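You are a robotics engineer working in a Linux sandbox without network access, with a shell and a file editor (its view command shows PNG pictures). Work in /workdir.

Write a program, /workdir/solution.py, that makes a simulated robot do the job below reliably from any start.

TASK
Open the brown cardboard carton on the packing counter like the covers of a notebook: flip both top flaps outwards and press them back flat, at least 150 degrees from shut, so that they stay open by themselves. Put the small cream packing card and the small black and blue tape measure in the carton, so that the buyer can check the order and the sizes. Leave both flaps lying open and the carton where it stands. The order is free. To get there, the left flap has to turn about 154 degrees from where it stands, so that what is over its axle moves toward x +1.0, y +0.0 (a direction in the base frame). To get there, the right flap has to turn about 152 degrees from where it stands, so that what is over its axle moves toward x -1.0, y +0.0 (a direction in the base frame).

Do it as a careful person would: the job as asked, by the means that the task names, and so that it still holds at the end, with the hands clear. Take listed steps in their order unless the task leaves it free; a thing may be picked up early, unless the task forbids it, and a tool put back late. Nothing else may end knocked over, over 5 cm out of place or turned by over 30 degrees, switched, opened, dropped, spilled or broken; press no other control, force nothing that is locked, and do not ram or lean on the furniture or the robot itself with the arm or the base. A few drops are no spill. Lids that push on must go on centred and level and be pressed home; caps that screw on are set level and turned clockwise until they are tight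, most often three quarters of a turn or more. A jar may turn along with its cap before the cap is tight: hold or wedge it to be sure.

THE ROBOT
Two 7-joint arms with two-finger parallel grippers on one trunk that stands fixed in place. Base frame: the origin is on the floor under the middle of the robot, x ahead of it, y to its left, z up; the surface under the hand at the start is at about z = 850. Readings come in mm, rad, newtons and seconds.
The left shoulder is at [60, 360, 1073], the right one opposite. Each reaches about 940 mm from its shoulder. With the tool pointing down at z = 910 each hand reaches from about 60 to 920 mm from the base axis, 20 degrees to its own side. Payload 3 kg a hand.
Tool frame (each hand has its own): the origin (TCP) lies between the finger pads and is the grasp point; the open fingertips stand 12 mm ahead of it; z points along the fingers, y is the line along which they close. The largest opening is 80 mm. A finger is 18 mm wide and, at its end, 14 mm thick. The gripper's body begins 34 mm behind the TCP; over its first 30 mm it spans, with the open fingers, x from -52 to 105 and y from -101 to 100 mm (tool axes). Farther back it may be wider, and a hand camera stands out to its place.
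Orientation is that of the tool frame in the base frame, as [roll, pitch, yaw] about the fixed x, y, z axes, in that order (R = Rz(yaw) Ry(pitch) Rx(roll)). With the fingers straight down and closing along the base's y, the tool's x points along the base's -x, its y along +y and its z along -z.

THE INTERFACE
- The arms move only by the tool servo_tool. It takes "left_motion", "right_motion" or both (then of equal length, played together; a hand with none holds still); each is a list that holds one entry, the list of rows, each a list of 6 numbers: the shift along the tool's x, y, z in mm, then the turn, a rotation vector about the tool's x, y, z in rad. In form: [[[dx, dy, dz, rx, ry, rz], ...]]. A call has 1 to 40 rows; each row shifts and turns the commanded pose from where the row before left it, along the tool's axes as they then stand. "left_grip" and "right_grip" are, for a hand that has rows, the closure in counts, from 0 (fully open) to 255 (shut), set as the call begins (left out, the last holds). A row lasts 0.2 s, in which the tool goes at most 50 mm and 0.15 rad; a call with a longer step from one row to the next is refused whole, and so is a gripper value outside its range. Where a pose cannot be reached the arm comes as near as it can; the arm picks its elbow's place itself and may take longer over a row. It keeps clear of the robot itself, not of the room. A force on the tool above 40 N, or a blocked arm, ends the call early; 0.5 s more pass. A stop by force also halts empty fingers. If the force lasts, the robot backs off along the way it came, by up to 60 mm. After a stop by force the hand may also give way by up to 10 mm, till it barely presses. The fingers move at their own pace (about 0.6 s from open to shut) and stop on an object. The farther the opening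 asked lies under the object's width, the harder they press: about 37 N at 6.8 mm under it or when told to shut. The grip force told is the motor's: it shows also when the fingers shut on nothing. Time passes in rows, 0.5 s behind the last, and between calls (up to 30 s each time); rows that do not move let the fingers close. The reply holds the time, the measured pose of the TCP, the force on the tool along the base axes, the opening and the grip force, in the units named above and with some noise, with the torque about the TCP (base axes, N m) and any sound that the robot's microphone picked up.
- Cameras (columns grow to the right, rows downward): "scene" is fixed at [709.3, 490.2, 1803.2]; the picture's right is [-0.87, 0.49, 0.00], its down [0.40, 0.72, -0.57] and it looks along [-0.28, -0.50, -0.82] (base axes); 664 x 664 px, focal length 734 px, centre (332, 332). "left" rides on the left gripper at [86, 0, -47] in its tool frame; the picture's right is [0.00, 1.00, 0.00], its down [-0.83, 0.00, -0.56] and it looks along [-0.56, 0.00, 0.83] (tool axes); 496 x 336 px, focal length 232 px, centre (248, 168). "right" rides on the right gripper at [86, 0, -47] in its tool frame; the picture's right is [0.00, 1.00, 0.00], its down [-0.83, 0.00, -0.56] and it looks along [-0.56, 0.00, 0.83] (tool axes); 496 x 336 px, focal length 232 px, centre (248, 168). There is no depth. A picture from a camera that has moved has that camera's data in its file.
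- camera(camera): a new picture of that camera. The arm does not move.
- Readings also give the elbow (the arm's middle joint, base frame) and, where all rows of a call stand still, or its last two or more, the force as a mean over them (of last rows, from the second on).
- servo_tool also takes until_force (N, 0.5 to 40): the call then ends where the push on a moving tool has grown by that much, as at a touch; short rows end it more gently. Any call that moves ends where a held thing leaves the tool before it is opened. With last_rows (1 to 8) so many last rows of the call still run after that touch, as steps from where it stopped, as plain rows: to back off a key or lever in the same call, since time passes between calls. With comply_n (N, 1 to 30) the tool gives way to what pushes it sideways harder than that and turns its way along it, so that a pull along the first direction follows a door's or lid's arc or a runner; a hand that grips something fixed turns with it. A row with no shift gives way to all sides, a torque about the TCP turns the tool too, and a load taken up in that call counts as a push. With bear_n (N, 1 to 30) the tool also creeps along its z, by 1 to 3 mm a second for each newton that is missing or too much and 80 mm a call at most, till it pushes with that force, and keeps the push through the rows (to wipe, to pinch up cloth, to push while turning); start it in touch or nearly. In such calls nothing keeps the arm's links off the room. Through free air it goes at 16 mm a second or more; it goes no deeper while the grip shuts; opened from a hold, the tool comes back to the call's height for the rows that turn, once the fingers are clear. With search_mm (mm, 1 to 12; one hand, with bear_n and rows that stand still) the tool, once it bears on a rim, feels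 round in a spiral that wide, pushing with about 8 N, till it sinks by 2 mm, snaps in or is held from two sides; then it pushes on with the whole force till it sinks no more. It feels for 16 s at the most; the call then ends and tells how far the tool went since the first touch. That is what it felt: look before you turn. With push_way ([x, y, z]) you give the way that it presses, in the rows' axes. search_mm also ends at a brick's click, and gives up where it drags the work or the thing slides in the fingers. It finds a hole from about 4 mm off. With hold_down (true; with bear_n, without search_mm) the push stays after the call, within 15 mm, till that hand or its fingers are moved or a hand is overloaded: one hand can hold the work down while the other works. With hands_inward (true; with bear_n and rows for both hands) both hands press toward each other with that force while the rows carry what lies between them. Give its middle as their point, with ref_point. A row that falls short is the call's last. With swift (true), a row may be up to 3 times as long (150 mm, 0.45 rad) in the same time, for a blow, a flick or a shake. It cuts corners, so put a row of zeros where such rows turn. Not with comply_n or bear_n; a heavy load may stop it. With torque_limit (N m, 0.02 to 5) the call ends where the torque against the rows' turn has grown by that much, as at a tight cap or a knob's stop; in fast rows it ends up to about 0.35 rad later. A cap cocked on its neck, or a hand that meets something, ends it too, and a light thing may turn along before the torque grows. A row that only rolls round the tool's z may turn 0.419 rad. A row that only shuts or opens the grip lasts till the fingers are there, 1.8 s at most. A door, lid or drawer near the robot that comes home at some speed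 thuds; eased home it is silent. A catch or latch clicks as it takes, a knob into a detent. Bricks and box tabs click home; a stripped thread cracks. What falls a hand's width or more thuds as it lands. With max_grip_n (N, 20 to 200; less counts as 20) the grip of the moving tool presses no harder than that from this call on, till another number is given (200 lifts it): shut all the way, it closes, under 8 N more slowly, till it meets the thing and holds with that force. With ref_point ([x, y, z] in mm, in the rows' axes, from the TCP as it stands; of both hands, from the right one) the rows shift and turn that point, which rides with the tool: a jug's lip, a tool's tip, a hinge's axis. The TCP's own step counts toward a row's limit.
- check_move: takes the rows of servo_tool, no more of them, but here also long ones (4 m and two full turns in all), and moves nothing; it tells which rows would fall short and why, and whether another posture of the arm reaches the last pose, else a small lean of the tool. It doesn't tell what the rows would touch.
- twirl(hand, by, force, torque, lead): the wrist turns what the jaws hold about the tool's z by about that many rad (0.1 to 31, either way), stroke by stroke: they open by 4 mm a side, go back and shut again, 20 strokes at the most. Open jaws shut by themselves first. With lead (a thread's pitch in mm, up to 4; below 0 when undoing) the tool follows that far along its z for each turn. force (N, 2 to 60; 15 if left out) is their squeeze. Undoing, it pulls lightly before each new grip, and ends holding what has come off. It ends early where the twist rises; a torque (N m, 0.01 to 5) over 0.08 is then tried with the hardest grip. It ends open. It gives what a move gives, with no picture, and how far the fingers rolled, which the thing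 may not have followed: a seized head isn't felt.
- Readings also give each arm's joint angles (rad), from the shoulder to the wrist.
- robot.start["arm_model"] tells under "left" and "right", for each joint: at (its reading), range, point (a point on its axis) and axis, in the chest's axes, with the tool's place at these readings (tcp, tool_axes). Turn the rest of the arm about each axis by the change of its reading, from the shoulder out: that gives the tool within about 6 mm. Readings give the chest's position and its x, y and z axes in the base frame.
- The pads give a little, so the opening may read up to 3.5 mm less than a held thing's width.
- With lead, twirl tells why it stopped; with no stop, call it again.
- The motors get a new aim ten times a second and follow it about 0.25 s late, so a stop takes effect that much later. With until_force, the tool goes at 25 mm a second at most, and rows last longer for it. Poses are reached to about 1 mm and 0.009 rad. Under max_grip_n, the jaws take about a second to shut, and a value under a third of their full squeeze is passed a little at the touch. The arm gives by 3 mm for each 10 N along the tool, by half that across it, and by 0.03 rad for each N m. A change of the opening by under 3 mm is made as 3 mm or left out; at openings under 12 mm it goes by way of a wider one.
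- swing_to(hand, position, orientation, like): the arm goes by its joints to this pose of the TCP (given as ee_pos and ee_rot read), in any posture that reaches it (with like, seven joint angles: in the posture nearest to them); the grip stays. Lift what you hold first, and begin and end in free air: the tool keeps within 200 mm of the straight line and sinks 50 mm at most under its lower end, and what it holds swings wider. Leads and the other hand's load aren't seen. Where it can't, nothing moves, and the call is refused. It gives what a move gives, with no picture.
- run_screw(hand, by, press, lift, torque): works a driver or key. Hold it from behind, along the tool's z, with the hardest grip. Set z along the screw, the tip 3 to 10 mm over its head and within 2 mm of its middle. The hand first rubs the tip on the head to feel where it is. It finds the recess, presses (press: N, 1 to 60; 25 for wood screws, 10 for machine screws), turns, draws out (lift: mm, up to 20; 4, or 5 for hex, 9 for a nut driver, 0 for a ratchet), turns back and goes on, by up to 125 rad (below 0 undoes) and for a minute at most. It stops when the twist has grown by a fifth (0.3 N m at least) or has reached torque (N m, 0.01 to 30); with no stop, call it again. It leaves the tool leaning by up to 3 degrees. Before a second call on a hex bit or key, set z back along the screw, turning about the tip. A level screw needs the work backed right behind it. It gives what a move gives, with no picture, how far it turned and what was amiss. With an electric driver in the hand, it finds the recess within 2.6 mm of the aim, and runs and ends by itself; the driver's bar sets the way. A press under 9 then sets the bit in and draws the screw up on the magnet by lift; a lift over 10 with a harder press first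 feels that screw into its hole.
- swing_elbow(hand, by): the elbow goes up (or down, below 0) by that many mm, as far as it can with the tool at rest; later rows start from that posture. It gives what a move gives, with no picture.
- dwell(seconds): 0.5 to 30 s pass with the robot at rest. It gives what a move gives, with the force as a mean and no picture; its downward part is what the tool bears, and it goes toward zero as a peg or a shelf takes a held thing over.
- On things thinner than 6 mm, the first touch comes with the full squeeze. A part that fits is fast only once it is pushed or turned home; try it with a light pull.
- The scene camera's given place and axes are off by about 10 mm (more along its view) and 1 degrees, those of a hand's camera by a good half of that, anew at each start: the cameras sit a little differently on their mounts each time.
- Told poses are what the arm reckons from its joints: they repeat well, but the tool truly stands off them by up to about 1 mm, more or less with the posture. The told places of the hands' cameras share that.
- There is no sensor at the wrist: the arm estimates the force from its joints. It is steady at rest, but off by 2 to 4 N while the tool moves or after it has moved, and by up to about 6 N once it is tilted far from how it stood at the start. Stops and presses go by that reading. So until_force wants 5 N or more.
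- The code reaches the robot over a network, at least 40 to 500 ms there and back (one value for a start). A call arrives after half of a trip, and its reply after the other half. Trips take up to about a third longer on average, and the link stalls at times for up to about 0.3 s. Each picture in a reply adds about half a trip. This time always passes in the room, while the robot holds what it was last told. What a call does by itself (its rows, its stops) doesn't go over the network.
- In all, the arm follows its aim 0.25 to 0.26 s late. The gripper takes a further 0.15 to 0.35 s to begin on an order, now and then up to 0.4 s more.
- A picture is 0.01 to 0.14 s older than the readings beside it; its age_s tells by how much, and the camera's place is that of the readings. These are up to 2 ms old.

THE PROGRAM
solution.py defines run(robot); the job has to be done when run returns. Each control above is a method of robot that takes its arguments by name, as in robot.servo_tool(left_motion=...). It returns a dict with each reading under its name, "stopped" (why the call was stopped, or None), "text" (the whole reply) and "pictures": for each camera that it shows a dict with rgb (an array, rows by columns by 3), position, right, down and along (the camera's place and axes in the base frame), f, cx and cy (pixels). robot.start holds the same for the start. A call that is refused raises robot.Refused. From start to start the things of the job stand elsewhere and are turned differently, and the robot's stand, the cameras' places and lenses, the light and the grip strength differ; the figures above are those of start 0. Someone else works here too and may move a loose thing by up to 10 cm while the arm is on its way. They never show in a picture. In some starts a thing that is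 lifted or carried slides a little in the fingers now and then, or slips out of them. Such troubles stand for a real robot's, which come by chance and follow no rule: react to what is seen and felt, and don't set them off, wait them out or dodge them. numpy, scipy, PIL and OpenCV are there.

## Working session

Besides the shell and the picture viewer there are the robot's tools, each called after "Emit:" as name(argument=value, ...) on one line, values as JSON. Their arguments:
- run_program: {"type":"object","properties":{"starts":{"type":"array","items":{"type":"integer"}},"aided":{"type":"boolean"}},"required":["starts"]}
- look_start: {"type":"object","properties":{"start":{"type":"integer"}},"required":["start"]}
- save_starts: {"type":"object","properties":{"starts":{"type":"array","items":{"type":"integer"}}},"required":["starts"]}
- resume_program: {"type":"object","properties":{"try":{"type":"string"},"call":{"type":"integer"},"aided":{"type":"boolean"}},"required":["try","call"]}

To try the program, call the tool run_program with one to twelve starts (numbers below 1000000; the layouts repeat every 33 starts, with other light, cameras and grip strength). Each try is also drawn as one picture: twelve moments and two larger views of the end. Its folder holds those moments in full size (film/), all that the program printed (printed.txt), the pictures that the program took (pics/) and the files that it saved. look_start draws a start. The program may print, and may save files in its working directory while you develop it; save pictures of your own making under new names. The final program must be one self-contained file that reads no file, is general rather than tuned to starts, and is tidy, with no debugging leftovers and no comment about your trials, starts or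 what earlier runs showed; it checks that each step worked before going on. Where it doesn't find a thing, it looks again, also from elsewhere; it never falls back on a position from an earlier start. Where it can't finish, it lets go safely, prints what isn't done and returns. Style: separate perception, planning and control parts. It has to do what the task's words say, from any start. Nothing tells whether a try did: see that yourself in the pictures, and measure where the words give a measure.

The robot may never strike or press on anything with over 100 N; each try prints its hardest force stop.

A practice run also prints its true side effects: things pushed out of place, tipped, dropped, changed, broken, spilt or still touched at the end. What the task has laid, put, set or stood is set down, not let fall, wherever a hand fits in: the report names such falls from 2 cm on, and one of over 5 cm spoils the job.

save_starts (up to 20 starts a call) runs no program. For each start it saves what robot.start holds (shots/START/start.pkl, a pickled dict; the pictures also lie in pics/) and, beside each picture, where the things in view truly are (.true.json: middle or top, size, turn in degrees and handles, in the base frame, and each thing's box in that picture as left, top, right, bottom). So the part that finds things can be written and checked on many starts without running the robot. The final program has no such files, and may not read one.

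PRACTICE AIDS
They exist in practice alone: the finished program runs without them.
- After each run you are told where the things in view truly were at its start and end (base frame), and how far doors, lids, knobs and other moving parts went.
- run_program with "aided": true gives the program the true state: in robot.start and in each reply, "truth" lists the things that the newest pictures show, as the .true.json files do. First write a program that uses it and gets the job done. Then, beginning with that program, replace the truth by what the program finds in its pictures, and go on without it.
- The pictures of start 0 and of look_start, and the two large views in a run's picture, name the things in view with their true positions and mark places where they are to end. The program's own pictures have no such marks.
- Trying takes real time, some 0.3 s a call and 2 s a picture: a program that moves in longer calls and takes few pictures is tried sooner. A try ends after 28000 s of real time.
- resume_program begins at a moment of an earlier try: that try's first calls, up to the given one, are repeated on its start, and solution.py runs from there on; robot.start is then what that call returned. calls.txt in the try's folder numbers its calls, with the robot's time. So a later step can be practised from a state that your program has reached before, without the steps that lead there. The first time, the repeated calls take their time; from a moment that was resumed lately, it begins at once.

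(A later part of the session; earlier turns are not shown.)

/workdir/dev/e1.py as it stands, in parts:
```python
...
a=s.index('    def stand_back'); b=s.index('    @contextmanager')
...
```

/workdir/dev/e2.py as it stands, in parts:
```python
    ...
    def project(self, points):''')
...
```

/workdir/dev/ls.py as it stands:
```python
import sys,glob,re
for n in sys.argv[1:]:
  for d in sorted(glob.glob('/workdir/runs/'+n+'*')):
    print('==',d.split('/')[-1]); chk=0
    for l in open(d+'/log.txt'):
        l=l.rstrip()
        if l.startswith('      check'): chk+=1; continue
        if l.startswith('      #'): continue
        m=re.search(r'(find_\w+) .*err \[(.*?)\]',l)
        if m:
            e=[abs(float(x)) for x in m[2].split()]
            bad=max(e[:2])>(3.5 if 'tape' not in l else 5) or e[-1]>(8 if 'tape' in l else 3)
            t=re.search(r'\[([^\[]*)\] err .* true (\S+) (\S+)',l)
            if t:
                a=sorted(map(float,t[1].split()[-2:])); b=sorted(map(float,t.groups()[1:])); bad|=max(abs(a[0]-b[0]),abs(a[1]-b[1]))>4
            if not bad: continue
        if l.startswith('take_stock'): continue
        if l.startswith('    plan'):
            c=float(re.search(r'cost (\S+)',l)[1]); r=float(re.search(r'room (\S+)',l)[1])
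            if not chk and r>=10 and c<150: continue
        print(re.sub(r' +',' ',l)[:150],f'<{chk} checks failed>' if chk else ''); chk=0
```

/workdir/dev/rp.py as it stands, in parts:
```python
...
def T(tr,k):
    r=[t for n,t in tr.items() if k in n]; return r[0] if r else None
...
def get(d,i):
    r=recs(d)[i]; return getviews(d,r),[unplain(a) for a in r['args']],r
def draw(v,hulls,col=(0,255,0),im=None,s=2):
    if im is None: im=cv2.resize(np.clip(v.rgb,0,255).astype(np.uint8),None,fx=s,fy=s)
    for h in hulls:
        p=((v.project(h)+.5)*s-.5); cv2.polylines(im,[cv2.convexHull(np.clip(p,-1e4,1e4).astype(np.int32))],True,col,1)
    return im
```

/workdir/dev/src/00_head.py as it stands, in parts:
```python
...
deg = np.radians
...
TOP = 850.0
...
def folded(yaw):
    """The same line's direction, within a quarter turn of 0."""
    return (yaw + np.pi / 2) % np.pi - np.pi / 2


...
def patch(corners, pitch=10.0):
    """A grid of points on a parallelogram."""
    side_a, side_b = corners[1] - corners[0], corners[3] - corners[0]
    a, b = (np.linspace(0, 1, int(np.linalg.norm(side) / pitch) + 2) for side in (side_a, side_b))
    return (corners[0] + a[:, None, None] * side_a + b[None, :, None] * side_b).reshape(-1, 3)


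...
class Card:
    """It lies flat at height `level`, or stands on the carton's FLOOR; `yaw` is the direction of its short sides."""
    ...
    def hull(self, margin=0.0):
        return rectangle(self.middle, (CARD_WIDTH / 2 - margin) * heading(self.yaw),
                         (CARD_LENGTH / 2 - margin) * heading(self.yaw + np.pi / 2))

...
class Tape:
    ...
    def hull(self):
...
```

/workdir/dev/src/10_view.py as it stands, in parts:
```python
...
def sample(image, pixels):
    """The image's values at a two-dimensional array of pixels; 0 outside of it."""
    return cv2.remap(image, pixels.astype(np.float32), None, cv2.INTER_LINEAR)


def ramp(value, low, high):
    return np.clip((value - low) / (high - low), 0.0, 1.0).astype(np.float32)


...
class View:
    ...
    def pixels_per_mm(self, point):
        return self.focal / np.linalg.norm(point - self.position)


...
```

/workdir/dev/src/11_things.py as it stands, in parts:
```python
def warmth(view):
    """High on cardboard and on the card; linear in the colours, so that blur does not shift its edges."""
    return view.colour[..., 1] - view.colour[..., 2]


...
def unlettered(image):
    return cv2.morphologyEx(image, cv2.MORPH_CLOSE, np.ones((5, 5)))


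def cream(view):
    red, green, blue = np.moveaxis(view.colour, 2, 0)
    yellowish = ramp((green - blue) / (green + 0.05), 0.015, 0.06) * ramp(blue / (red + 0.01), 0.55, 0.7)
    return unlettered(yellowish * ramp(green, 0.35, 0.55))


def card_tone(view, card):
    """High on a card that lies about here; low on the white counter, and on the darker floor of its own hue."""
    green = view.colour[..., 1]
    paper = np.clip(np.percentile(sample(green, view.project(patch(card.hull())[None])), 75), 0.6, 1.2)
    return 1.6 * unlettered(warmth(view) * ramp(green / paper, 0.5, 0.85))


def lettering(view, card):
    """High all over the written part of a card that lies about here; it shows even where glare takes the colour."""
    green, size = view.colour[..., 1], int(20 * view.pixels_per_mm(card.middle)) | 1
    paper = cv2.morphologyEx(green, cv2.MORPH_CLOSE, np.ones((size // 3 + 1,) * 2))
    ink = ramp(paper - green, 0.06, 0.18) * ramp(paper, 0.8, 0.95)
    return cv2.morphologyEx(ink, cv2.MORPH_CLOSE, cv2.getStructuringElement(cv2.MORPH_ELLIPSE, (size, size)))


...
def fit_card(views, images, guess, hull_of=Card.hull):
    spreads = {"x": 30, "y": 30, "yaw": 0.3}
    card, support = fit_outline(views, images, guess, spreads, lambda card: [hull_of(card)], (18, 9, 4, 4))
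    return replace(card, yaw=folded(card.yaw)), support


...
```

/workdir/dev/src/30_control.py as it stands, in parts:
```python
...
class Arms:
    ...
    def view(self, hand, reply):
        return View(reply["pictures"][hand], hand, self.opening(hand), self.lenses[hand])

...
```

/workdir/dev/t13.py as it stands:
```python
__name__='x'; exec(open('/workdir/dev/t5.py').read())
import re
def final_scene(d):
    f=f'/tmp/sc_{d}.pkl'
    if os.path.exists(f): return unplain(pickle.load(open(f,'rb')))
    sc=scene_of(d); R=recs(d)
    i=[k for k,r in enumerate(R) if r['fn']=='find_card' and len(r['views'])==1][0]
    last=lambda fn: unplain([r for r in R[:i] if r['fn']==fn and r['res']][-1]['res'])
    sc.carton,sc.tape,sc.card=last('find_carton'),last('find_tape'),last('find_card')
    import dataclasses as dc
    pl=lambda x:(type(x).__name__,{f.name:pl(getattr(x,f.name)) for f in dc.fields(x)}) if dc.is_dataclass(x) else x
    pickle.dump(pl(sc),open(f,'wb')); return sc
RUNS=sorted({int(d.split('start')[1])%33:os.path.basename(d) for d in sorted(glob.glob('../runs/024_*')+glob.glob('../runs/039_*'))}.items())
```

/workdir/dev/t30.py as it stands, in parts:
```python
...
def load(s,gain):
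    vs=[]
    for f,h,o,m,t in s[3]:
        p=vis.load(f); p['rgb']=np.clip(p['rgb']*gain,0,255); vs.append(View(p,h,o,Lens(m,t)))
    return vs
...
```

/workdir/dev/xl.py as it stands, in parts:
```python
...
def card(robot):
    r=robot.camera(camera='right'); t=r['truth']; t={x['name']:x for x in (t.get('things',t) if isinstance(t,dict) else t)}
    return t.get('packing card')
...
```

```bash
cd /workdir; python3 dev/ls.py 058_start164 | tail -62; tail -22 runs/058_start157/log.txt | cut -c1-160
```

```text
== 058_start164
 [1] find_bottle 12 [749.5 151.1] true ([750.0, 150.0, 956.0], 0) 0.7s 
open_flap 1 
 [8] find_bottle 2 [751.1 147.6] true ([750.0, 150.0, 956.0], 0) 0.1s 
open_flap -1 
 [13] find_bottle 2 [750.4 148.7] true ([750.0, 150.0, 956.0], 0) 0.1s 
put_tape 
 [15] find_tape 1 None 0.5s 
 SETBACK the tape is not where it was 
 [19] find_bottle 2 [751. 147.7] true ([750.0, 150.0, 956.0], 0) 0.0s 
put_tape 
 plan left [459.7 322.3 966.5] z [-0.07, -0.33, -0.94] cost 154 room 26 open 80 7.5s 
 plan left [459.7 322.8 966.5] z [-0.08, -0.33, -0.94] cost 153 room 26 open 80 4.2s 
 plan left [ 467.4 208.7 1040. ] z [-0.0, 0.34, -0.94] cost 68 room 7 open 80 0.4s 
 [26] find_bottle 2 [751.4 148. ] true ([750.0, 150.0, 956.0], 0) 0.1s 
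put_card 
 plan right [ 214. -498. 939.4] z [0.57, 0.72, -0.4] cost 83 room 6 open 80 9.6s 
 [33] find_card 1 [ 257.8 -432. 850.5] -1 err [-0.2 8. 0.5 -1.4] 0.1s 
 [35] find_card 1 None 0.2s 
 SETBACK the card did not come to the edge 
 [38] find_bottle 2 [751.2 148.1] true ([750.0, 150.0, 956.0], 0) 0.0s 
put_card 
 plan right [ 214. -718.3 939.4] z [0.63, 0.64, -0.44] cost 88 room 9 open 80 3.4s 
 [41] find_card 1 None 0.2s 
 SETBACK the card did not come to the edge 
 [44] find_bottle 2 [751.3 148.1] true ([750.0, 150.0, 956.0], 0) 0.0s 
put_card 
 [45] find_card 1 None 0.1s 
 SETBACK the card is not where it was 
 [48] find_bottle 2 [751.4 147.9] true ([750.0, 150.0, 956.0], 0) 0.0s 
put_card 
 [51] find_card 1 None 0.1s 
 SETBACK the card did not come to the edge 
 [54] find_bottle 2 [751.4 148. ] true ([750.0, 150.0, 956.0], 0) 0.0s 
put_card 
 [59] held seen [ 436. 85.3 1043.1] 1019.3 true ([434.0, 84.0, 1043.0], 1019.0) 
 plan right [ 486.4 -104.3 1047.9] z [-0.28, 0.08, -0.96] cost 127 room 8 open 13 1.6s 
 card before [467.0, -101.0, 906.0] 85 [856.0, 955.0] 
 card after [474.0, -104.0, 892.0] 81 [854.0, 929.0] 
 card out [473.0, -115.0, 888.0] 64 [854.0, 923.0] 
 [62] find_bottle 2 [750.9 147.7] true ([750.0, 150.0, 956.0], 0) 0.0s 
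END {'all': 212, 'servo_tool': 112, 'camera': 62, 'check_move': 41} 889s 
      #110 227.8 r 2 [ 504.1 -446.9  906.1] F [-3.2, 0.4, -2.9] w 0.3 q [-0.   0.  -0.4  2.7  1.8  0.9 -0.7] ez 1386.9 
      #112 231.0 r 5 [ 597.8 -446.9  966.8] F [-2.5, -1.1, -1.3] w 0.3 q [ 0.   0.1 -0.3  2.4  1.8  0.8 -0.5] ez 1382.0 
    plan right [ 698.   -66.3 1060. ] z [0.44, 0.75, -0.5] cost 0 room 40 open 0 0.5s
      #114 237.0 r 24 [ 698.5  -66.2 1059. ] F [-3.6, 0.7, 0.7] w 0.3 q [ 0.3  0.3  0.1  1.9  1.6  0.6 -0.1] ez 1354.0 
      #115 238.6 l 4 [ 534.6  251.7 1331.7] F [0.1, 0.8, -0.8] w 0.0 q [ 0.3 -0.3 -0.2  1.8  0.3  1.5 -0.8] ez 1399.1 
    [30] held seen [ 706.9  -30.9 1044.2] 1020.3 true ([707.0, -32.0, 1045.0], 1021.0)
    plan right [ 839.8 -133.3 1040.8] z [0.18, 0.3, -0.94] cost 216 room 6 open 13 1.4s
      #118 243.8 r 15 [ 839.8 -133.4 1040.9] F [-2.0, 1.4, 0.1] w 0.3 q [ 0.4  0.8 -0.4  1.   0.6  1.1  1.9] ez 1230.9 
      #119 249.0 r 8 [ 839.9 -133.1  930.4] F [-2.4, 1.4, 1.1] w 0.3 q [ 0.4  0.9 -0.3  1.1  0.6  0.9  1.8] ez 1202.0 
    card before [849.0, -111.0, 900.0] 85 [855.0, 946.0]
      #120 251.3 r 3 [ 840.  -133.1  930.6] F [-1.5, 1.0, 1.2] w 13.1 q [ 0.4  0.9 -0.3  1.1  0.6  0.9  1.8] ez 1202.0 
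    card after [845.0, -114.0, 892.0] 81 [854.0, 929.0]
      #121 254.8 r 7 [ 839.6 -132.4 1030. ] F [-1.3, 1.5, 0.2] w 13.1 q [ 0.4  0.8 -0.3  1.   0.6  1.1  1.9] ez 1228.0 
    card out [839.0, -112.0, 890.0] 71 [854.0, 926.0]
    [31] find_card 1 [ 853.6 -115.   853.5] 163  err [ 14.6  -3.  -36.5   0.3] 0.0s
      #124 258.2 l 6 [ 534.   259.9 1300.6] F [-0.4, -0.8, 0.6] w 0.0 q [ 0.3 -0.3 -0.1  1.8 -0.   1.5 -0.7] ez 1399.0 
      #126 264.6 r 26 [ 532.4 -334.4 1300.7] F [-1.4, 1.3, -0.2] w 13.1 q [ 0.4 -0.3 -0.3  1.8 -0.1  1.5 -0.8] ez 1397.9 
      #127 266.4 r 3 [ 532.6 -334.1 1300.5] F [-1.4, 1.2, -0.1] w 0.0 q [ 0.4 -0.3 -0.3  1.8 -0.1  1.5 -0.8] ez 1397.9 
take_stock
    [32] find_carton 2 [706.5 -37.4  73.3 166.7 168.6] err [ 0.5 -1.4  0.3] true 165.7 168.3 0.1s
    [33] find_bottle 2 [999.8  96.9] true ([1000.0, 100.0, 956.0], 0) 0.0s
END {'all': 129, 'servo_tool': 71, 'camera': 39, 'check_move': 22} 595s
```

```bash
cd /workdir; sed -n '/^put_card/,$p' runs/058_start164/log.txt | grep -v check | cut -c1-140 | sed -n '1,95p' | grep -v 'find_carton\|find_bottle\|take_stock'; cat > dev/t47.py <<'EOF'
exec(open('/workdir/dev/rp.py').read())
rows=[]
for d,i in [('058_start164',k) for k in (33,35,41,45,51,55)]:
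    views,(sc,last),r=get(d,i); t=T(r['truth'],'packing card'); v=views[0]
    true=Card(*t['centre'][:2],deg(t['yaw']+90),TOP)
    rows.append(draw(v,[true.hull()],(255,0,0),draw(v,[last.hull()],s=1),s=1))
cv2.imwrite('/workdir/dev/a.png',np.vstack([np.hstack(rows[:3]),np.hstack(rows[3:])])[...,::-1])
EOF
python3 dev/t47.py
```

```text
put_card
    plan right [ 214.  -498.   939.4] z [0.57, 0.72, -0.4] cost 83 room 6 open 80 9.6s
    plan right [ 382.9 -369.9  969.4] z [-0.5, -0.0, -0.87] cost 0 room 12 open 80 1.4s
      #85 179.2 r 14 [ 383.2 -370.9  969.6] F [1.6, 0.7, 1.1] w 79.5 q [ 0.4 -0.2 -0.4  2.5 -0.1  1.3  0.1] ez 1398.0 
    [27] find_card 1 [ 360.1 -369.5  850.5] -0  err [ 0.1  0.5  0.5 -0.1] 0.0s
    plan right [ 382.4 -369.6  969.4] z [-0.5, 0.0, -0.87] cost 0 room 12 open 80 1.0s
      #88 180.8 r 1 [ 382.2 -369.5  969.8] F [1.6, 0.5, 1.4] w 79.5 q [ 0.4 -0.2 -0.4  2.5 -0.1  1.3  0.1] ez 1398.0 
      #89 182.2 r 4 [ 381.8 -369.   883.5] F [0.7, 1.7, 1.3] w 79.5 q [ 0.4 -0.  -0.4  2.6 -0.   1.1 -0. ] ez 1389.8 
      #90 183.4 r 3 [ 382.4 -369.   869.7] F [1.4, 0.4, 1.1] w 79.5 q [ 0.4  0.  -0.4  2.6 -0.   1.  -0. ] ez 1387.0 
    [28] find_card 1 [ 360.3 -369.6  850.5] -0  err [ 0.3  0.4  0.5 -0. ] 0.0s
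      #92 185.6 r 6 [ 383.2 -369.2  865.8] F [-1.4, 0.0, 7.9] w 79.5 q [ 0.4  0.  -0.4  2.6  0.   1.  -0. ] ez 1386.0 
      #93 189.6 r 17 [ 275.  -442.3  865.9] F [2.2, 2.6, 6.5] w 79.5 q [ 0.2 -0.2 -0.5  2.9 -0.3  1.  -0. ] ez 1396.9 
      #94 191.3 r 5 [ 275.2 -441.7  968. ] F [2.6, 2.1, -0.4] w 79.5 q [ 0.2 -0.6 -0.4  2.8 -0.3  1.4 -0. ] ez 1378.8 
    [29] find_card 1 [ 279.1 -424.9  850.5] -2  err [0.1 0.1 0.5 0.2] 0.2s
    plan right [ 301.3 -425.6  969.4] z [-0.5, 0.02, -0.87] cost 0 room 23 open 80 0.5s
      #97 192.8 r 1 [ 301.6 -425.7  969.1] F [-0.4, -1.1, 1.0] w 79.5 q [ 0.2 -0.5 -0.4  2.8 -0.2  1.4  0. ] ez 1389.0 
    [30] find_card 1 [ 279.9 -424.3  850.5] -2  err [0.9 0.7 0.5 0.1] 0.0s
    plan right [ 302.1 -425.   969.4] z [-0.5, 0.02, -0.87] cost 0 room 23 open 80 0.3s
      #100 194.1 r 1 [ 302.1 -425.1  970.1] F [0.0, -0.9, 1.0] w 79.5 q [ 0.2 -0.5 -0.4  2.8 -0.2  1.4  0. ] ez 1388.1 
      #101 195.5 r 4 [ 302.3 -424.3  884.5] F [0.5, 0.5, 1.1] w 79.5 q [ 0.2 -0.2 -0.5  2.8 -0.2  1.1 -0. ] ez 1398.1 
      #102 196.9 r 4 [ 302.  -425.1  869.4] F [1.1, 0.9, 1.0] w 79.5 q [ 0.2 -0.2 -0.5  2.8 -0.2  1.  -0. ] ez 1397.1 
    [31] find_card 1 [ 279.1 -424.8  850.5] -2  err [0.1 0.2 0.5 0.1] 0.0s
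      #104 199.1 r 6 [ 302.2 -424.9  865.5] F [-1.3, 1.1, 8.3] w 79.5 q [ 0.2 -0.2 -0.5  2.8 -0.2  1.  -0. ] ez 1396.9 
      #105 200.8 r 5 [ 276.4 -441.6  865.8] F [2.6, 2.6, 6.8] w 79.5 q [ 0.2 -0.2 -0.5  2.9 -0.3  1.  -0. ] ez 1397.1 
      #106 202.4 r 5 [ 275.  -443.1  967.2] F [1.2, 0.2, 0.9] w 79.5 q [ 0.1 -0.6 -0.4  2.8 -0.3  1.4 -0. ] ez 1381.0 
    [32] find_card 1 [ 257.5 -439.6  850.5] -0  err [-0.5  0.4  0.5 -0.4] 0.1s
    plan right [ 279.7 -439.7  969.4] z [-0.5, 0.0, -0.87] cost 0 room 23 open 80 0.5s
      #109 203.8 r 1 [ 279.3 -439.9  969.7] F [1.0, -0.5, 1.4] w 79.5 q [ 0.1 -0.6 -0.4  2.8 -0.3  1.4 -0. ] ez 1382.0 
    [33] find_card 1 [ 257.8 -432.   850.5] -1  err [-0.2  8.   0.5 -1.4] 0.1s
    plan right [ 280.  -432.5  969.4] z [-0.5, 0.01, -0.87] cost 0 room 23 open 80 0.6s
      #112 205.2 r 1 [ 280.1 -432.9  969.5] F [0.9, -0.2, -0.5] w 79.5 q [ 0.1 -0.5 -0.4  2.8 -0.3  1.4 -0. ] ez 1383.2 
      #113 206.8 r 4 [ 280.3 -431.8  884. ] F [1.9, -0.3, 0.5] w 79.5 q [ 0.2 -0.3 -0.4  2.9 -0.3  1.1 -0. ] ez 1397.0 
      #114 208.0 r 3 [ 280.5 -432.6  869.7] F [0.4, -0.4, 0.8] w 79.5 q [ 0.2 -0.2 -0.4  2.9 -0.3  1.  -0. ] ez 1397.9 
    [34] find_card 1 [ 258.  -439.6  850.5] -1  err [-0.   0.4  0.5 -0.6] 0.0s
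      #116 210.1 r 6 [ 280.6 -432.6  865.8] F [-0.6, -0.6, 5.7] w 79.5 q [ 0.2 -0.2 -0.4  2.9 -0.2  1.  -0. ] ez 1397.9 
      #117 211.3 r 3 [ 276.2 -441.1  865.9] F [1.7, 1.9, 6.3] w 79.5 q [ 0.1 -0.2 -0.5  2.9 -0.3  1.  -0.1] ez 1398.0 
      #118 213.0 r 5 [ 274.2 -443.   967.7] F [-1.7, -0.1, -0.3] w 79.5 q [ 0.1 -0.6 -0.4  2.8 -0.3  1.4 -0. ] ez 1381.0 
    [35] find_card 1 None 0.2s
  SETBACK the card did not come to the edge
      #120 215.4 r 7 [ 284.8 -442.3 1044.9] F [0.6, 0.4, 0.4] w 79.5 q [ 0.1 -0.6 -0.3  2.7 -0.2  1.6 -0.1] ez 1372.0 
      #122 219.1 r 14 [ 383.6 -245.  1293.9] F [-0.8, 2.0, 1.2] w 79.5 q [ 0.6 -0.6 -0.2  2.1 -0.   1.7 -0.5] ez 1379.1 
      #123 220.9 r 3 [ 383.5 -245.4 1293.9] F [-0.8, 1.7, 1.0] w 0.0 q [ 0.6 -0.6 -0.2  2.1 -0.   1.7 -0.5] ez 1379.1 
    [37] find_card 2 [ 252.8 -446.3  850.5] 0  err [-1.2  1.7  0.5 -0.7] 0.0s
put_card
    plan right [ 214.  -718.3  939.4] z [0.63, 0.64, -0.44] cost 88 room 9 open 80 3.4s
    plan right [ 275.  -446.1  969.4] z [-0.5, -0.0, -0.87] cost 0 room 13 open 80 0.4s
      #128 227.9 r 14 [ 275.6 -447.   969.1] F [1.2, 0.9, 2.3] w 79.7 q [ 0.1 -0.6 -0.4  2.8 -0.3  1.4 -0.1] ez 1382.0 
    [39] find_card 1 [ 254.  -447.8  850.5] 1  err [-0.   0.2  0.5 -0. ] 0.1s
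    plan right [ 276.2 -447.4  969.4] z [-0.5, -0.01, -0.87] cost 0 room 13 open 80 0.5s
      #131 229.4 r 1 [ 277.1 -446.5  969.4] F [0.8, 0.0, 2.1] w 79.7 q [ 0.1 -0.5 -0.4  2.8 -0.3  1.4 -0.1] ez 1383.0 
      #132 230.8 r 4 [ 275.  -448.4  884.6] F [0.5, -0.2, 1.1] w 79.7 q [ 0.1 -0.3 -0.4  2.9 -0.3  1.1 -0.1] ez 1397.1 
      #133 232.3 r 4 [ 276.8 -446.9  869.2] F [1.7, -1.1, 0.3] w 79.7 q [ 0.1 -0.2 -0.4  2.9 -0.3  1.  -0.1] ez 1397.8 
    [40] find_card 1 [ 253.5 -449.5  850.5] -1  err [-0.5 -1.5  0.5 -1.9] 0.1s
      #135 234.5 r 6 [ 277.4 -447.1  865.8] F [-0.8, -0.9, 7.2] w 79.5 q [ 0.1 -0.2 -0.4  2.9 -0.3  1.  -0.1] ez 1397.9 
      #136 240.7 r 28 [ 275.5 -660.9  865.6] F [1.2, 2.3, 4.9] w 79.8 q [-0.2  0.1 -0.6  2.6 -0.4  0.9 -0.5] ez 1380.8 
      #137 243.3 r 5 [ 275.8 -661.1  968. ] F [0.4, 0.0, 0.2] w 79.7 q [-0.2 -0.2 -0.6  2.5 -0.5  1.2 -0.5] ez 1396.0 
    [41] find_card 1 None 0.2s
  SETBACK the card did not come to the edge
      #139 245.7 r 7 [ 285.1 -660.9 1045.1] F [1.7, -0.9, -0.3] w 79.7 q [-0.2 -0.3 -0.6  2.4 -0.5  1.5 -0.5] ez 1395.0 
      #141 250.8 r 18 [ 382.9 -245.  1293.3] F [0.1, -0.6, -0.5] w 79.7 q [ 0.4 -0.6 -0.   2.1  0.1  1.7 -0.6] ez 1380.9 
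      #142 252.7 r 3 [ 382.9 -245.  1293.3] F [-0.2, -0.6, -0.3] w 0.0 q [ 0.4 -0.6 -0.   2.1  0.1  1.7 -0.6] ez 1380.9 
    [43] find_card 2 [ 252.5 -602.4  850.5] -2  err [-0.5  1.6  0.5 -0.7] 0.1s
put_card
    plan right [ 214.  -748.4  939.4] z [0.71, 0.5, -0.5] cost 61 room 23 open 80 5.4s
    plan right [ 270.9 -603.   968.4] z [-0.26, 0.01, -0.97] cost 16 room 19 open 80 0.8s
      #147 260.9 r 18 [ 271.  -602.7  967.2] F [0.7, 0.8, 0.1] w 80.0 q [-0.2 -0.5 -0.5  2.8 -0.5  1.1 -0.4] ez 1384.2 
    [45] find_card 1 None 0.1s
  SETBACK the card is not where it was
      #149 263.1 r 6 [ 276.7 -602.5 1046.2] F [0.5, 1.0, 0.5] w 80.0 q [-0.2 -0.6 -0.5  2.6 -0.4  1.3 -0.4] ez 1372.9 
      #151 266.7 r 14 [ 384.9 -246.5 1294.7] F [-1.0, 1.3, -1.2] w 80.0 q [ 0.3 -0.6 -0.   2.1  0.1  1.7 -0.6] ez 1382.0 
      #152 268.8 r 3 [ 384.7 -246.9 1294.8] F [-1.1, 1.3, -0.9] w 0.0 q [ 0.3 -0.6 -0.   2.1  0.1  1.7 -0.6] ez 1382.0 
    [47] find_card 2 [ 252.4 -604.   850.5] -2  err [-0.6  0.   0.5 -1.1] 0.1s
put_card
    plan right [ 214.  -750.   939.4] z [0.71, 0.5, -0.5] cost 61 room 23 open 80 5.2s
    plan right [ 274.6 -604.8  969.4] z [-0.5, 0.02, -0.87] cost 0 room 12 open 80 1.5s
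      #157 277.1 r 18 [ 275.8 -605.8  969.8] F [1.6, 0.0, -0.2] w 79.8 q [-0.2 -0.3 -0.5  2.6 -0.4  1.3 -0.4] ez 1397.0 
    [49] find_card 1 [ 252.9 -604.   850.5] -1  err [-0.1 -0.   0.5  0.2] 0.0s
    plan right [ 275.1 -604.4  969.4] z [-0.5, 0.01, -0.87] cost 0 room 13 open 80 0.9s
      #160 278.4 r 1 [ 276.  -604.4  969.8] F [0.1, -0.4, 0.0] w 79.8 q [-0.2 -0.3 -0.5  2.6 -0.4  1.3 -0.4] ez 1396.8 
      #161 279.9 r 4 [ 275.  -603.8  884. ] F [0.1, 0.2, 0.6] w 79.8 q [-0.2 -0.1 -0.5  2.7 -0.4  1.  -0.4] ez 1394.0 
      #162 281.1 r 3 [ 274.8 -604.5  869.2] F [-0.4, 0.3, 0.7] w 79.8 q [-0.2 -0.  -0.5  2.7 -0.4  0.9 -0.4] ez 1391.0 
    [50] find_card 1 [ 253.  -606.3  850.5] -3  err [ 0.  -2.3  0.5 -2.4] 0.1s
      #164 283.3 r 6 [ 275.3 -604.2  866. ] F [-1.8, 0.8, 7.5] w 79.7 q [-0.2 -0.  -0.5  2.7 -0.4  0.9 -0.4] ez 1390.2 
      #165 286.6 r 13 [ 274.9 -694.   865.7] F [1.4, 3.4, 8.2] w 79.5 q [-0.3  0.1 -0.6  2.5 -0.4  0.9 -0.6] ez 1374.9 
      #166 288.3 r 5 [ 275.2 -694.5  968.1] F [1.4, 0.2, 0.3] w 79.8 q [-0.3 -0.1 -0.5  2.4 -0.5  1.2 -0.6] ez 1394.9 
    [51] find_card 1 None 0.1s
```

View /workdir/dev/a.png

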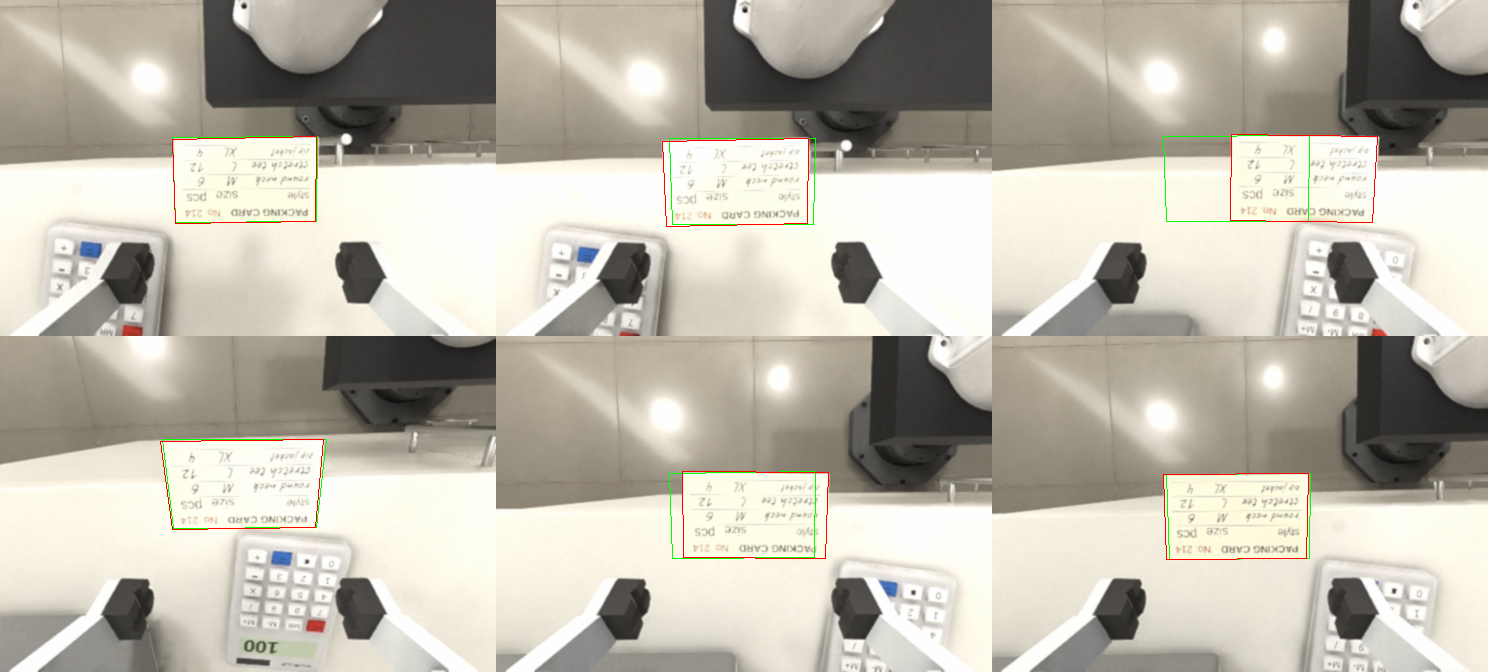

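```bash
cd /workdir; cat > dev/t47.py <<'EOF'
exec(open('/workdir/dev/rp.py').read())
rows=[]
for d,i in [('058_start164',k) for k in (33,35,41,45,51)]:
    views,(sc,last),r=get(d,i); t=T(r['truth'],'packing card'); v=views[0]
    true=Card(*t['centre'][:2],deg(t['yaw']+90),TOP); c=v.project(true.middle).astype(int)
    g=lambda x:np.dstack([(np.clip(x,0,1)*255).astype(np.uint8)]*3)[c[1]-70:c[1]+70,c[0]-130:c[0]+130]
    f1=fit_card(views,[card_tone(v,last)],last); f2=fit_card(views,[lettering(v,last)],last,partial(Card.hull,margin=6.5))
    print(i,'white',v.white,'tint',r['views'][0][-1],'card',v.rgb[c[1],c[0]-30:c[0]+30].max(0),'counter',v.rgb[c[1]+30,c[0]-110], 'tone %.2f'%f1[1],(f1[0].middle-true.middle)[:2],'letter %.2f'%f2[1],(f2[0].middle-true.middle)[:2])
    rows.append(np.hstack([g(card_tone(v,last)*5),g(cream(v)),g(lettering(v,last)),g(v.colour[...,1]/1.2),g((v.rgb[...,2]-200)/55)]))
cv2.imwrite('/workdir/dev/a.png',np.vstack(rows)[...,::-1])
EOF
python3 dev/t47.py; cat dev/t29.py dev/t33.py
```

```text
33 white 240.71016 tint [1.  1.  0.9] card [255.  255.  231.6] counter [254.8 254.5 241.2] tone 0.47 [0.  0.8] letter 0.60 [-0.3  8.1]
35 white 244.98486 tint [1.  1.  0.9] card [254.9 254.9 241.2] counter [254.  254.8 249.6] tone 0.31 [1.8 2.8] letter 0.60 [-0.5  7.6]
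41 white 236.71588 tint [1.  1.  0.9] card [255. 255. 240.] counter [254.5 247.3 234.4] tone 0.22 [ -0.4 -46.4] letter 0.32 [ -1.8 -67.1]
45 white 243.2037 tint [1.  1.  0.9] card [255.  255.  246.6] counter [254.8 252.6 239. ] tone 0.27 [ 0.3 -8.3] letter 0.46 [-0.1 -3. ]
51 white 236.98546 tint [1.  1.  0.9] card [254.9 254.9 234.1] counter [253.9 248.6 231.9] tone 0.50 [ 0.8 -0.8] letter 0.60 [ 0.2 -2.7]
# dataset of card looks with truth
exec(open('/workdir/dev/t13.py').read())
ds=sorted({os.path.basename(d) for p in('024','039','04[2356]') for d in glob.glob(f'../runs/{p}_*')})
S=[]
for d in ds:
    try: R=recs(d)
    except Exception: continue
    for i,r in enumerate(R):
        if r['fn']!='find_card' or len(r['views'])>2 or len(r['args'])<2 or not r['args'][1]: continue
        last=r['args'][1][1]; k=T(r['truth'],'packing card')
        if last['level']!=TOP or not k: continue
        flat=k['centre'][2]<852; dist=np.hypot(k['centre'][0]-last['x'],k['centre'][1]-last['y'])
        kind='pos' if flat and dist<22 else 'neg' if (k['centre'][2]>880 or dist>60) else None
        if kind: S.append((d,i,kind,[(picfile(d,f,h),h,o,m,t) for f,h,o,m,t in r['views']],last,k))
pickle.dump(S,open('/tmp/cards.pkl','wb')); print(len(S),Counter((s[2],len(s[3])) for s in S))
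__name__='x'; exec(open('/workdir/dev/t30.py').read())
gain=float(sys.argv[1]); pos=[];err=[]
for s in S:
    if len(s[3])>1 and s[2]=='pos': continue
    vs=load(s,gain); g=Card(**s[4]); c,sup=fit_lying_card(vs,g,None); e=(c.middle-s[5]['centre'])[:2]
    if s[2]=='pos':
        pos.append(sup)
        if sup>.6: err.append(e)
    elif np.hypot(*e)>5 and sup>.45: print('  neg',s[0],s[1],len(vs),'%.2f'%sup,g.middle,c.middle,s[5]['centre'])
with np.printoptions(precision=2): print(gain,(np.array(pos)<=.6).sum(),np.percentile(pos,[0,2,10]),np.percentile(err,[0,2,50,98,100],axis=0).T)
```

View /workdir/dev/a.png

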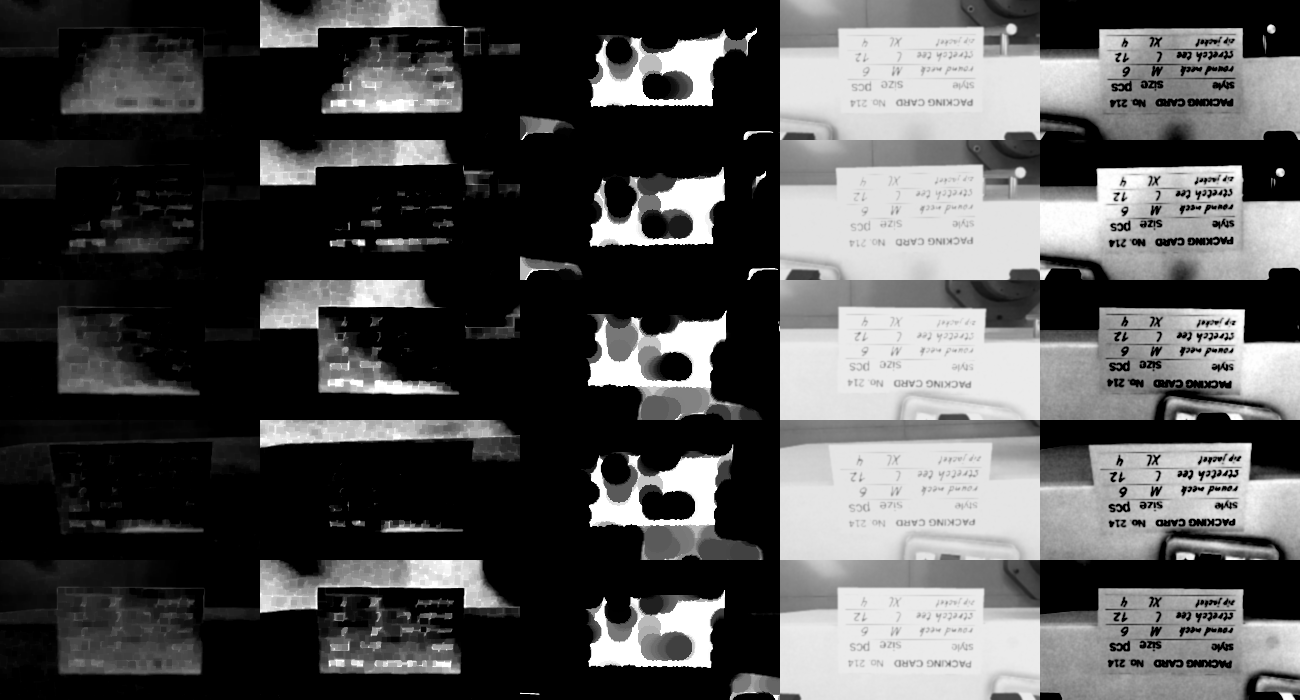

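```bash
cd /workdir; cat dev/t30.py; sed -i "s/for p in('024','039','04\[2356\]')/for p in('024','039','04[2356]','05[158]')/" dev/t29.py; python3 dev/t29.py | tail -1; time python3 dev/t33.py 1.0
```

```text
exec(open('/workdir/dev/rp.py').read())
S=pickle.load(open('/tmp/cards.pkl','rb'))
def load(s,gain):
    vs=[]
    for f,h,o,m,t in s[3]:
        p=vis.load(f); p['rgb']=np.clip(p['rgb']*gain,0,255); vs.append(View(p,h,o,Lens(m,t)))
    return vs
def old(v,g): return unlettered(pale_warmth(v))
def level(v,im,pts): 
    px=v.project(pts[None]); ok=sample(v.clear,px)>0.99
    return np.median(sample(im,px)[ok]) if ok.any() else None
def new1(v,g):
    green=unlettered(v.colour[...,1]); own=level(v,green,patch(g.hull())) or 1.0
    w=warmth(v); base=np.median(w[(green>0.85)&(v.clear>0)]) if ((green>0.85)&(v.clear>0)).any() else 0
    return 1.6*unlettered((w-base)*ramp(v.colour[...,1]/own,0.5,0.85))
def new2(v,g):
    green=unlettered(v.colour[...,1]); own=level(v,green,patch(g.hull())) or 1.0
    return 1.6*unlettered(warmth(v)*ramp(v.colour[...,1]/own,0.5,0.85))
def clipped(v): return ramp(v.rgb[...,1],245,253)
def new3(v,g):
    green=unlettered(v.colour[...,1]); own=level(v,green,patch(g.hull())) or 1.0
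    w=np.maximum(warmth(v),0)+clipped(v)*np.clip((v.rgb[...,1]-v.rgb[...,2]-8)/255,0,0.06)
    return 1.6*unlettered(w*ramp(v.colour[...,1]/own,0.5,0.85))
def run(fn,gain,show=False):
    pos,neg,err=[],[],[]
    for s in S:
        if len(s[3])>1 and s[2]=='pos': continue
        vs=load(s,gain); g=Card(**s[4]); c,sup=fit_card(vs,[fn(v,g) for v in vs],g); e=np.hypot(*(c.middle-s[5]['centre'])[:2])
        if s[2]=='pos':
            pos.append(sup); err.append(e)
            if show and (sup<.6 or e>3): print('   ',s[0],s[1],'%.2f %.1f'%(sup,e))
        elif e>5:
            neg.append(sup)
            if show and sup>.4: print('   neg',s[0],s[1],'%.2f %.1f'%(sup,e))
    pos,neg,err=map(np.array,(pos,neg,err))
    with np.printoptions(precision=2): print(fn.__name__,gain,'pos<.6',(pos<.6).sum(),'<.5',(pos<.5).sum(),'of',len(pos),np.percentile(pos,[0,2,10,50]),'err',np.percentile(err,[50,95,100]),'neg',np.sort(neg)[-4:],flush=True)
if __name__=='__main__':
    for n in sys.argv[2:]: run(globals()[n],float(sys.argv[1]),len(sys.argv)==3)
1026 Counter({('pos', 1): 621, ('pos', 2): 310, ('neg', 1): 57, ('neg', 2): 38})
  neg 039_start12 38 1 0.50 [589.9 827.1 850.5] [588.2 829.4 850.5] [749.0, -12.0, 948.0]
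  neg 039_start12 41 2 0.53 [589.9 827.1 850.5] [589.  825.5 850.5] [749.0, -12.0, 948.0]
  neg 039_start12 47 2 0.55 [589.9 827.1 850.5] [589.  825.6 850.5] [749.0, -12.0, 948.0]
  neg 039_start12 53 2 0.53 [589.9 827.1 850.5] [587.7 826.5 850.5] [749.0, -12.0, 948.0]
  neg 039_start12 59 2 0.53 [589.9 827.1 850.5] [587.  825.1 850.5] [749.0, -12.0, 948.0]
  neg 039_start12 62 2 0.55 [589.9 827.1 850.5] [587.4 824.7 850.5] [749.0, -12.0, 948.0]
  neg 039_start12 65 2 0.53 [589.9 827.1 850.5] [586.9 825.3 850.5] [749.0, -12.0, 948.0]
  neg 039_start12 68 2 0.53 [589.9 827.1 850.5] [587.1 825.3 850.5] [749.0, -12.0, 948.0]
  neg 043_start12 69 1 0.49 [590.4 825.6 850.5] [588.2 829.3 850.5] [600.0, -3.0, 920.0]
  neg 043_start12 72 2 0.53 [590.4 825.6 850.5] [589.1 823.1 850.5] [600.0, -3.0, 920.0]
  neg 043_start12 78 2 0.53 [590.4 825.6 850.5] [588.5 825.  850.5] [600.0, -3.0, 920.0]
  neg 043_start12 79 1 0.51 [590.7 824.5 850.5] [588.1 829.2 850.5] [600.0, -3.0, 920.0]
  neg 043_start16 58 2 0.46 [883.5 -17.9 850.5] [881.4  -3.5 850.5] [659.0, -15.0, 927.0]
  neg 043_start16 61 2 0.47 [883.5 -17.9 850.5] [881.9  -3.8 850.5] [659.0, -15.0, 927.0]
  neg 043_start25 69 1 0.47 [640.8 875.4 850.5] [639.3 877.7 850.5] [707.0, 76.0, 939.0]
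  neg 043_start25 72 2 0.58 [640.8 875.4 850.5] [639.2 877.  850.5] [707.0, 76.0, 939.0]
  neg 043_start25 73 1 0.49 [641.1 874.3 850.5] [639.7 877.6 850.5] [707.0, 76.0, 939.0]
  neg 043_start25 78 2 0.47 [549.1 874.3 850.5] [550.3 837.  850.5] [707.0, 76.0, 939.0]
1.0 4 [0.46 0.78 0.99] [[-1.76 -1.19  0.09  1.75  2.68]
 [-2.64 -1.34  0.02  0.99  2.02]]
real	0m45.572s
user	0m43.429s
sys	0m1.294s
```

```bash
cd /workdir; cat > dev/t49.py <<'EOF'
__name__='x'; exec(open('/workdir/dev/t30.py').read())
def letA(view,card): return lettering(view,card)
def mk(ch,lo,hi,hull,thr=0.5):
  def f(view, card):
    blue, size = view.colour[..., ch], int(20 * view.pixels_per_mm(card.middle)) | 1
    paper = cv2.morphologyEx(blue, cv2.MORPH_CLOSE, np.ones((size // 3 + 1,) * 2))
    bright = cv2.erode(cv2.morphologyEx(view.colour[...,1], cv2.MORPH_CLOSE, np.ones((size // 3 + 1,) * 2)),np.ones((3,3)))
    ink = ramp(paper - blue, lo, hi) * ramp(bright, 0.8, 0.95)
    if not hull: return cv2.morphologyEx(ink, cv2.MORPH_CLOSE, cv2.getStructuringElement(cv2.MORPH_ELLIPSE, (size, size)))
    mask=cv2.morphologyEx((ink>thr).astype(np.uint8), cv2.MORPH_CLOSE, cv2.getStructuringElement(cv2.MORPH_ELLIPSE, (size//hull|1, size//hull|1)))
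    n,labels=cv2.connectedComponents(mask)
    px=view.project(patch(card.hull(8),4.0)[None]); under=cv2.remap(labels.astype(np.float32),px.astype(np.float32),None,cv2.INTER_NEAREST).astype(int).ravel()
    out=np.zeros_like(ink)
    if (under>0).mean()<0.2: return out
    lab=np.bincount(under[under>0]).argmax()
    cv2.fillConvexPoly(out,cv2.convexHull(cv2.findNonZero((labels==lab).astype(np.uint8))),1.0)
    return out
  return f
P=[s for s in S if s[2]=='pos' and len(s[3])==1]; P=P[::5]+[s for s in P if s[0]=='058_start164']
N=[s for s in S if s[2]=='neg' and len(s[3])==1]
VP=[load(s,1.0) for s in P]; VN=[load(s,1.0) for s in N]
for name,f,m in eval(sys.argv[1]):
    sup=[];err=[]
    for s,vs in zip(P,VP):
        g=Card(**s[4]); c,u=fit_card(vs,[f(v,g) for v in vs],g,partial(Card.hull,margin=m)); sup.append(u); err.append([*(c.middle-s[5]['centre'])[:2],np.degrees(folded(c.yaw-deg(s[5]['yaw']+90)))])
    neg=[]
    for s,vs in zip(N,VN):
        g=Card(**s[4]); c,u=fit_card(vs,[f(v,g) for v in vs],g,partial(Card.hull,margin=m))
        if np.hypot(*(c.middle-s[5]['centre'])[:2])>5: neg.append(u)
    sup,err=np.array(sup),np.array(err); k=np.array([s[0]=='058_start164' for s in P]); ok=sup>.6
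    with np.printoptions(precision=2,linewidth=250): print(name,'ok %.2f'%ok.mean(),'glare ok %.2f'%ok[k].mean(),np.percentile(sup[k],[0,50]),'err',*np.percentile(err[ok],[2,50,98],axis=0).T,'glare max',np.abs(err[ok&k]).max(0) if (ok&k).any() else None,'neg',np.sort(neg)[-3:],flush=True)
EOF
python3 dev/t49.py "[('old',letA,6.5),('blue',mk(2,.03,.1,0),6),('ghull',mk(1,.06,.18,1),6.5),('bhull',mk(2,.03,.1,2),6),('bhull1',mk(2,.06,.18,1),6.5)]"
```

```text
old ok 0.90 glare ok 0.73 [0.46 0.7 ] err [-1.71 -0.08  1.66] [-2.92 -0.38  7.81] [-2.12 -0.23  0.54] glare max [0.8  7.72 2.44] neg [0.35 0.38 0.39]
blue ok 0.97 glare ok 0.95 [0.5  0.79] err [-1.77 -0.06  1.6 ] [-2.6   0.14  6.41] [-1.14 -0.08  0.53] glare max [1.11 5.41 1.97] neg [0.52 0.54 0.55]
ghull ok 0.68 glare ok 0.68 [0.4  0.79] err [-4.06  0.02  2.39] [-1.42  0.49  6.59] [-1.81  0.08  2.84] glare max [2.73 6.87 1.95] neg [0.   0.16 0.22]
bhull ok 0.63 glare ok 0.50 [0.14 0.61] err [-8.43 -0.7   2.26] [-1.41  0.45  2.86] [-5.34  0.24  5.86] glare max [5.47 1.76 4.89] neg [0. 0. 0.]
bhull1 ok 0.68 glare ok 0.68 [0.4  0.77] err [-5.54  0.26  2.39] [-1.39  0.54  6.86] [-1.22  0.11  3.61] glare max [1.93 6.84 1.82] neg [0.   0.17 0.22]
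```

```bash
cd /workdir; cat >> dev/t49.py <<'EOF'
EOF
python3 - <<'EOF'
s=open('/workdir/dev/t49.py').read()
s=s.replace("P=[s for s in S if","""def tone(c,floor=0.0):
  def f(view, card):
    green = view.colour[..., 1]
    paper = np.clip(np.percentile(sample(green, view.project(patch(card.hull())[None])), 75), 0.6, 1.2)
    return 1.6 * unlettered((np.maximum(warmth(view),floor)+c) * ramp(green / paper, 0.5, 0.85))
  return f
def tone2(c):
  def f(view, card):
    green = view.colour[..., 1]
    paper = np.clip(np.percentile(sample(green, view.project(patch(card.hull())[None])), 75), 0.6, 1.2)
    return 1.6 * unlettered(warmth(view) * ramp(green / paper, 0.5, 0.85))+ c*ramp(unlettered(green)/paper,0.6,0.95)
  return f
P=[s for s in S if""",1)
open('/workdir/dev/t49.py','w').write(s)
EOF
python3 dev/t49.py "[('tone',card_tone,0),('t.03',tone(.03),0),('t.05',tone(.05),0),('u.08',tone2(.08),0),('u.15',tone2(.15),0),('b.04',mk(2,.04,.12,0),6),('b.03 5.5',mk(2,.03,.1,0),5.5),('b.02',mk(2,.02,.08,0),6),('b.04 .1',mk(2,.04,.08,0),6)]"
```

```text
tone ok 0.94 glare ok 0.64 [0.27 0.87] err [-1.1   0.09  1.62] [-1.94  0.09  0.97] [-0.55  0.04  0.51] glare max [0.86 0.8  0.56] neg [0.49 0.5  0.51]
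t.03 ok 0.98 glare ok 0.86 [0.35 0.98] err [-1.12  0.02  1.61] [-1.93  0.09  1.01] [-0.55  0.02  0.54] glare max [0.8  1.02 0.68] neg [0.49 0.49 0.5 ]
t.05 ok 0.97 glare ok 0.86 [0.44 0.97] err [-1.32 -0.01  1.58] [-1.93  0.09  1.  ] [-0.55  0.01  0.52] glare max [0.78 1.07 0.66] neg [0.49 0.49 0.5 ]
u.08 ok 0.98 glare ok 0.86 [0.43 1.  ] err [-1.09  0.05  1.61] [-1.95  0.07  0.99] [-0.53  0.04  0.52] glare max [0.85 1.03 0.63] neg [0.49 0.5  0.51]
u.15 ok 0.92 glare ok 0.77 [0.44 0.87] err [-1.59  0.04  1.62] [-1.99  0.09  0.96] [-0.5   0.04  0.55] glare max [0.84 0.93 0.48] neg [0.49 0.5  0.51]
b.04 ok 0.96 glare ok 0.95 [0.48 0.75] err [-2.57 -0.    1.62] [-2.82  0.6   7.18] [-2.12 -0.08  0.52] glare max [1.22 6.56 2.15] neg [0.48 0.53 0.54]
b.03 5.5 ok 0.95 glare ok 0.91 [0.5  0.78] err [-1.81  0.09  1.69] [-3.17  1.3   6.43] [-0.71  0.03  0.61] glare max [1.43 6.34 2.18] neg [0.48 0.53 0.55]
b.02 ok 0.96 glare ok 0.95 [0.6  0.83] err [-3.34 -0.1   1.49] [-2.44  0.18  4.37] [-0.86 -0.09  0.5 ] glare max [0.9  6.26 0.87] neg [0.54 0.59 0.62]
b.04 .1 ok 0.96 glare ok 0.95 [0.44 0.78] err [-2.55  0.01  1.65] [-2.61  0.37  5.61] [-1.05 -0.08  0.57] glare max [1.01 6.72 1.64] neg [0.5  0.56 0.57]
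```

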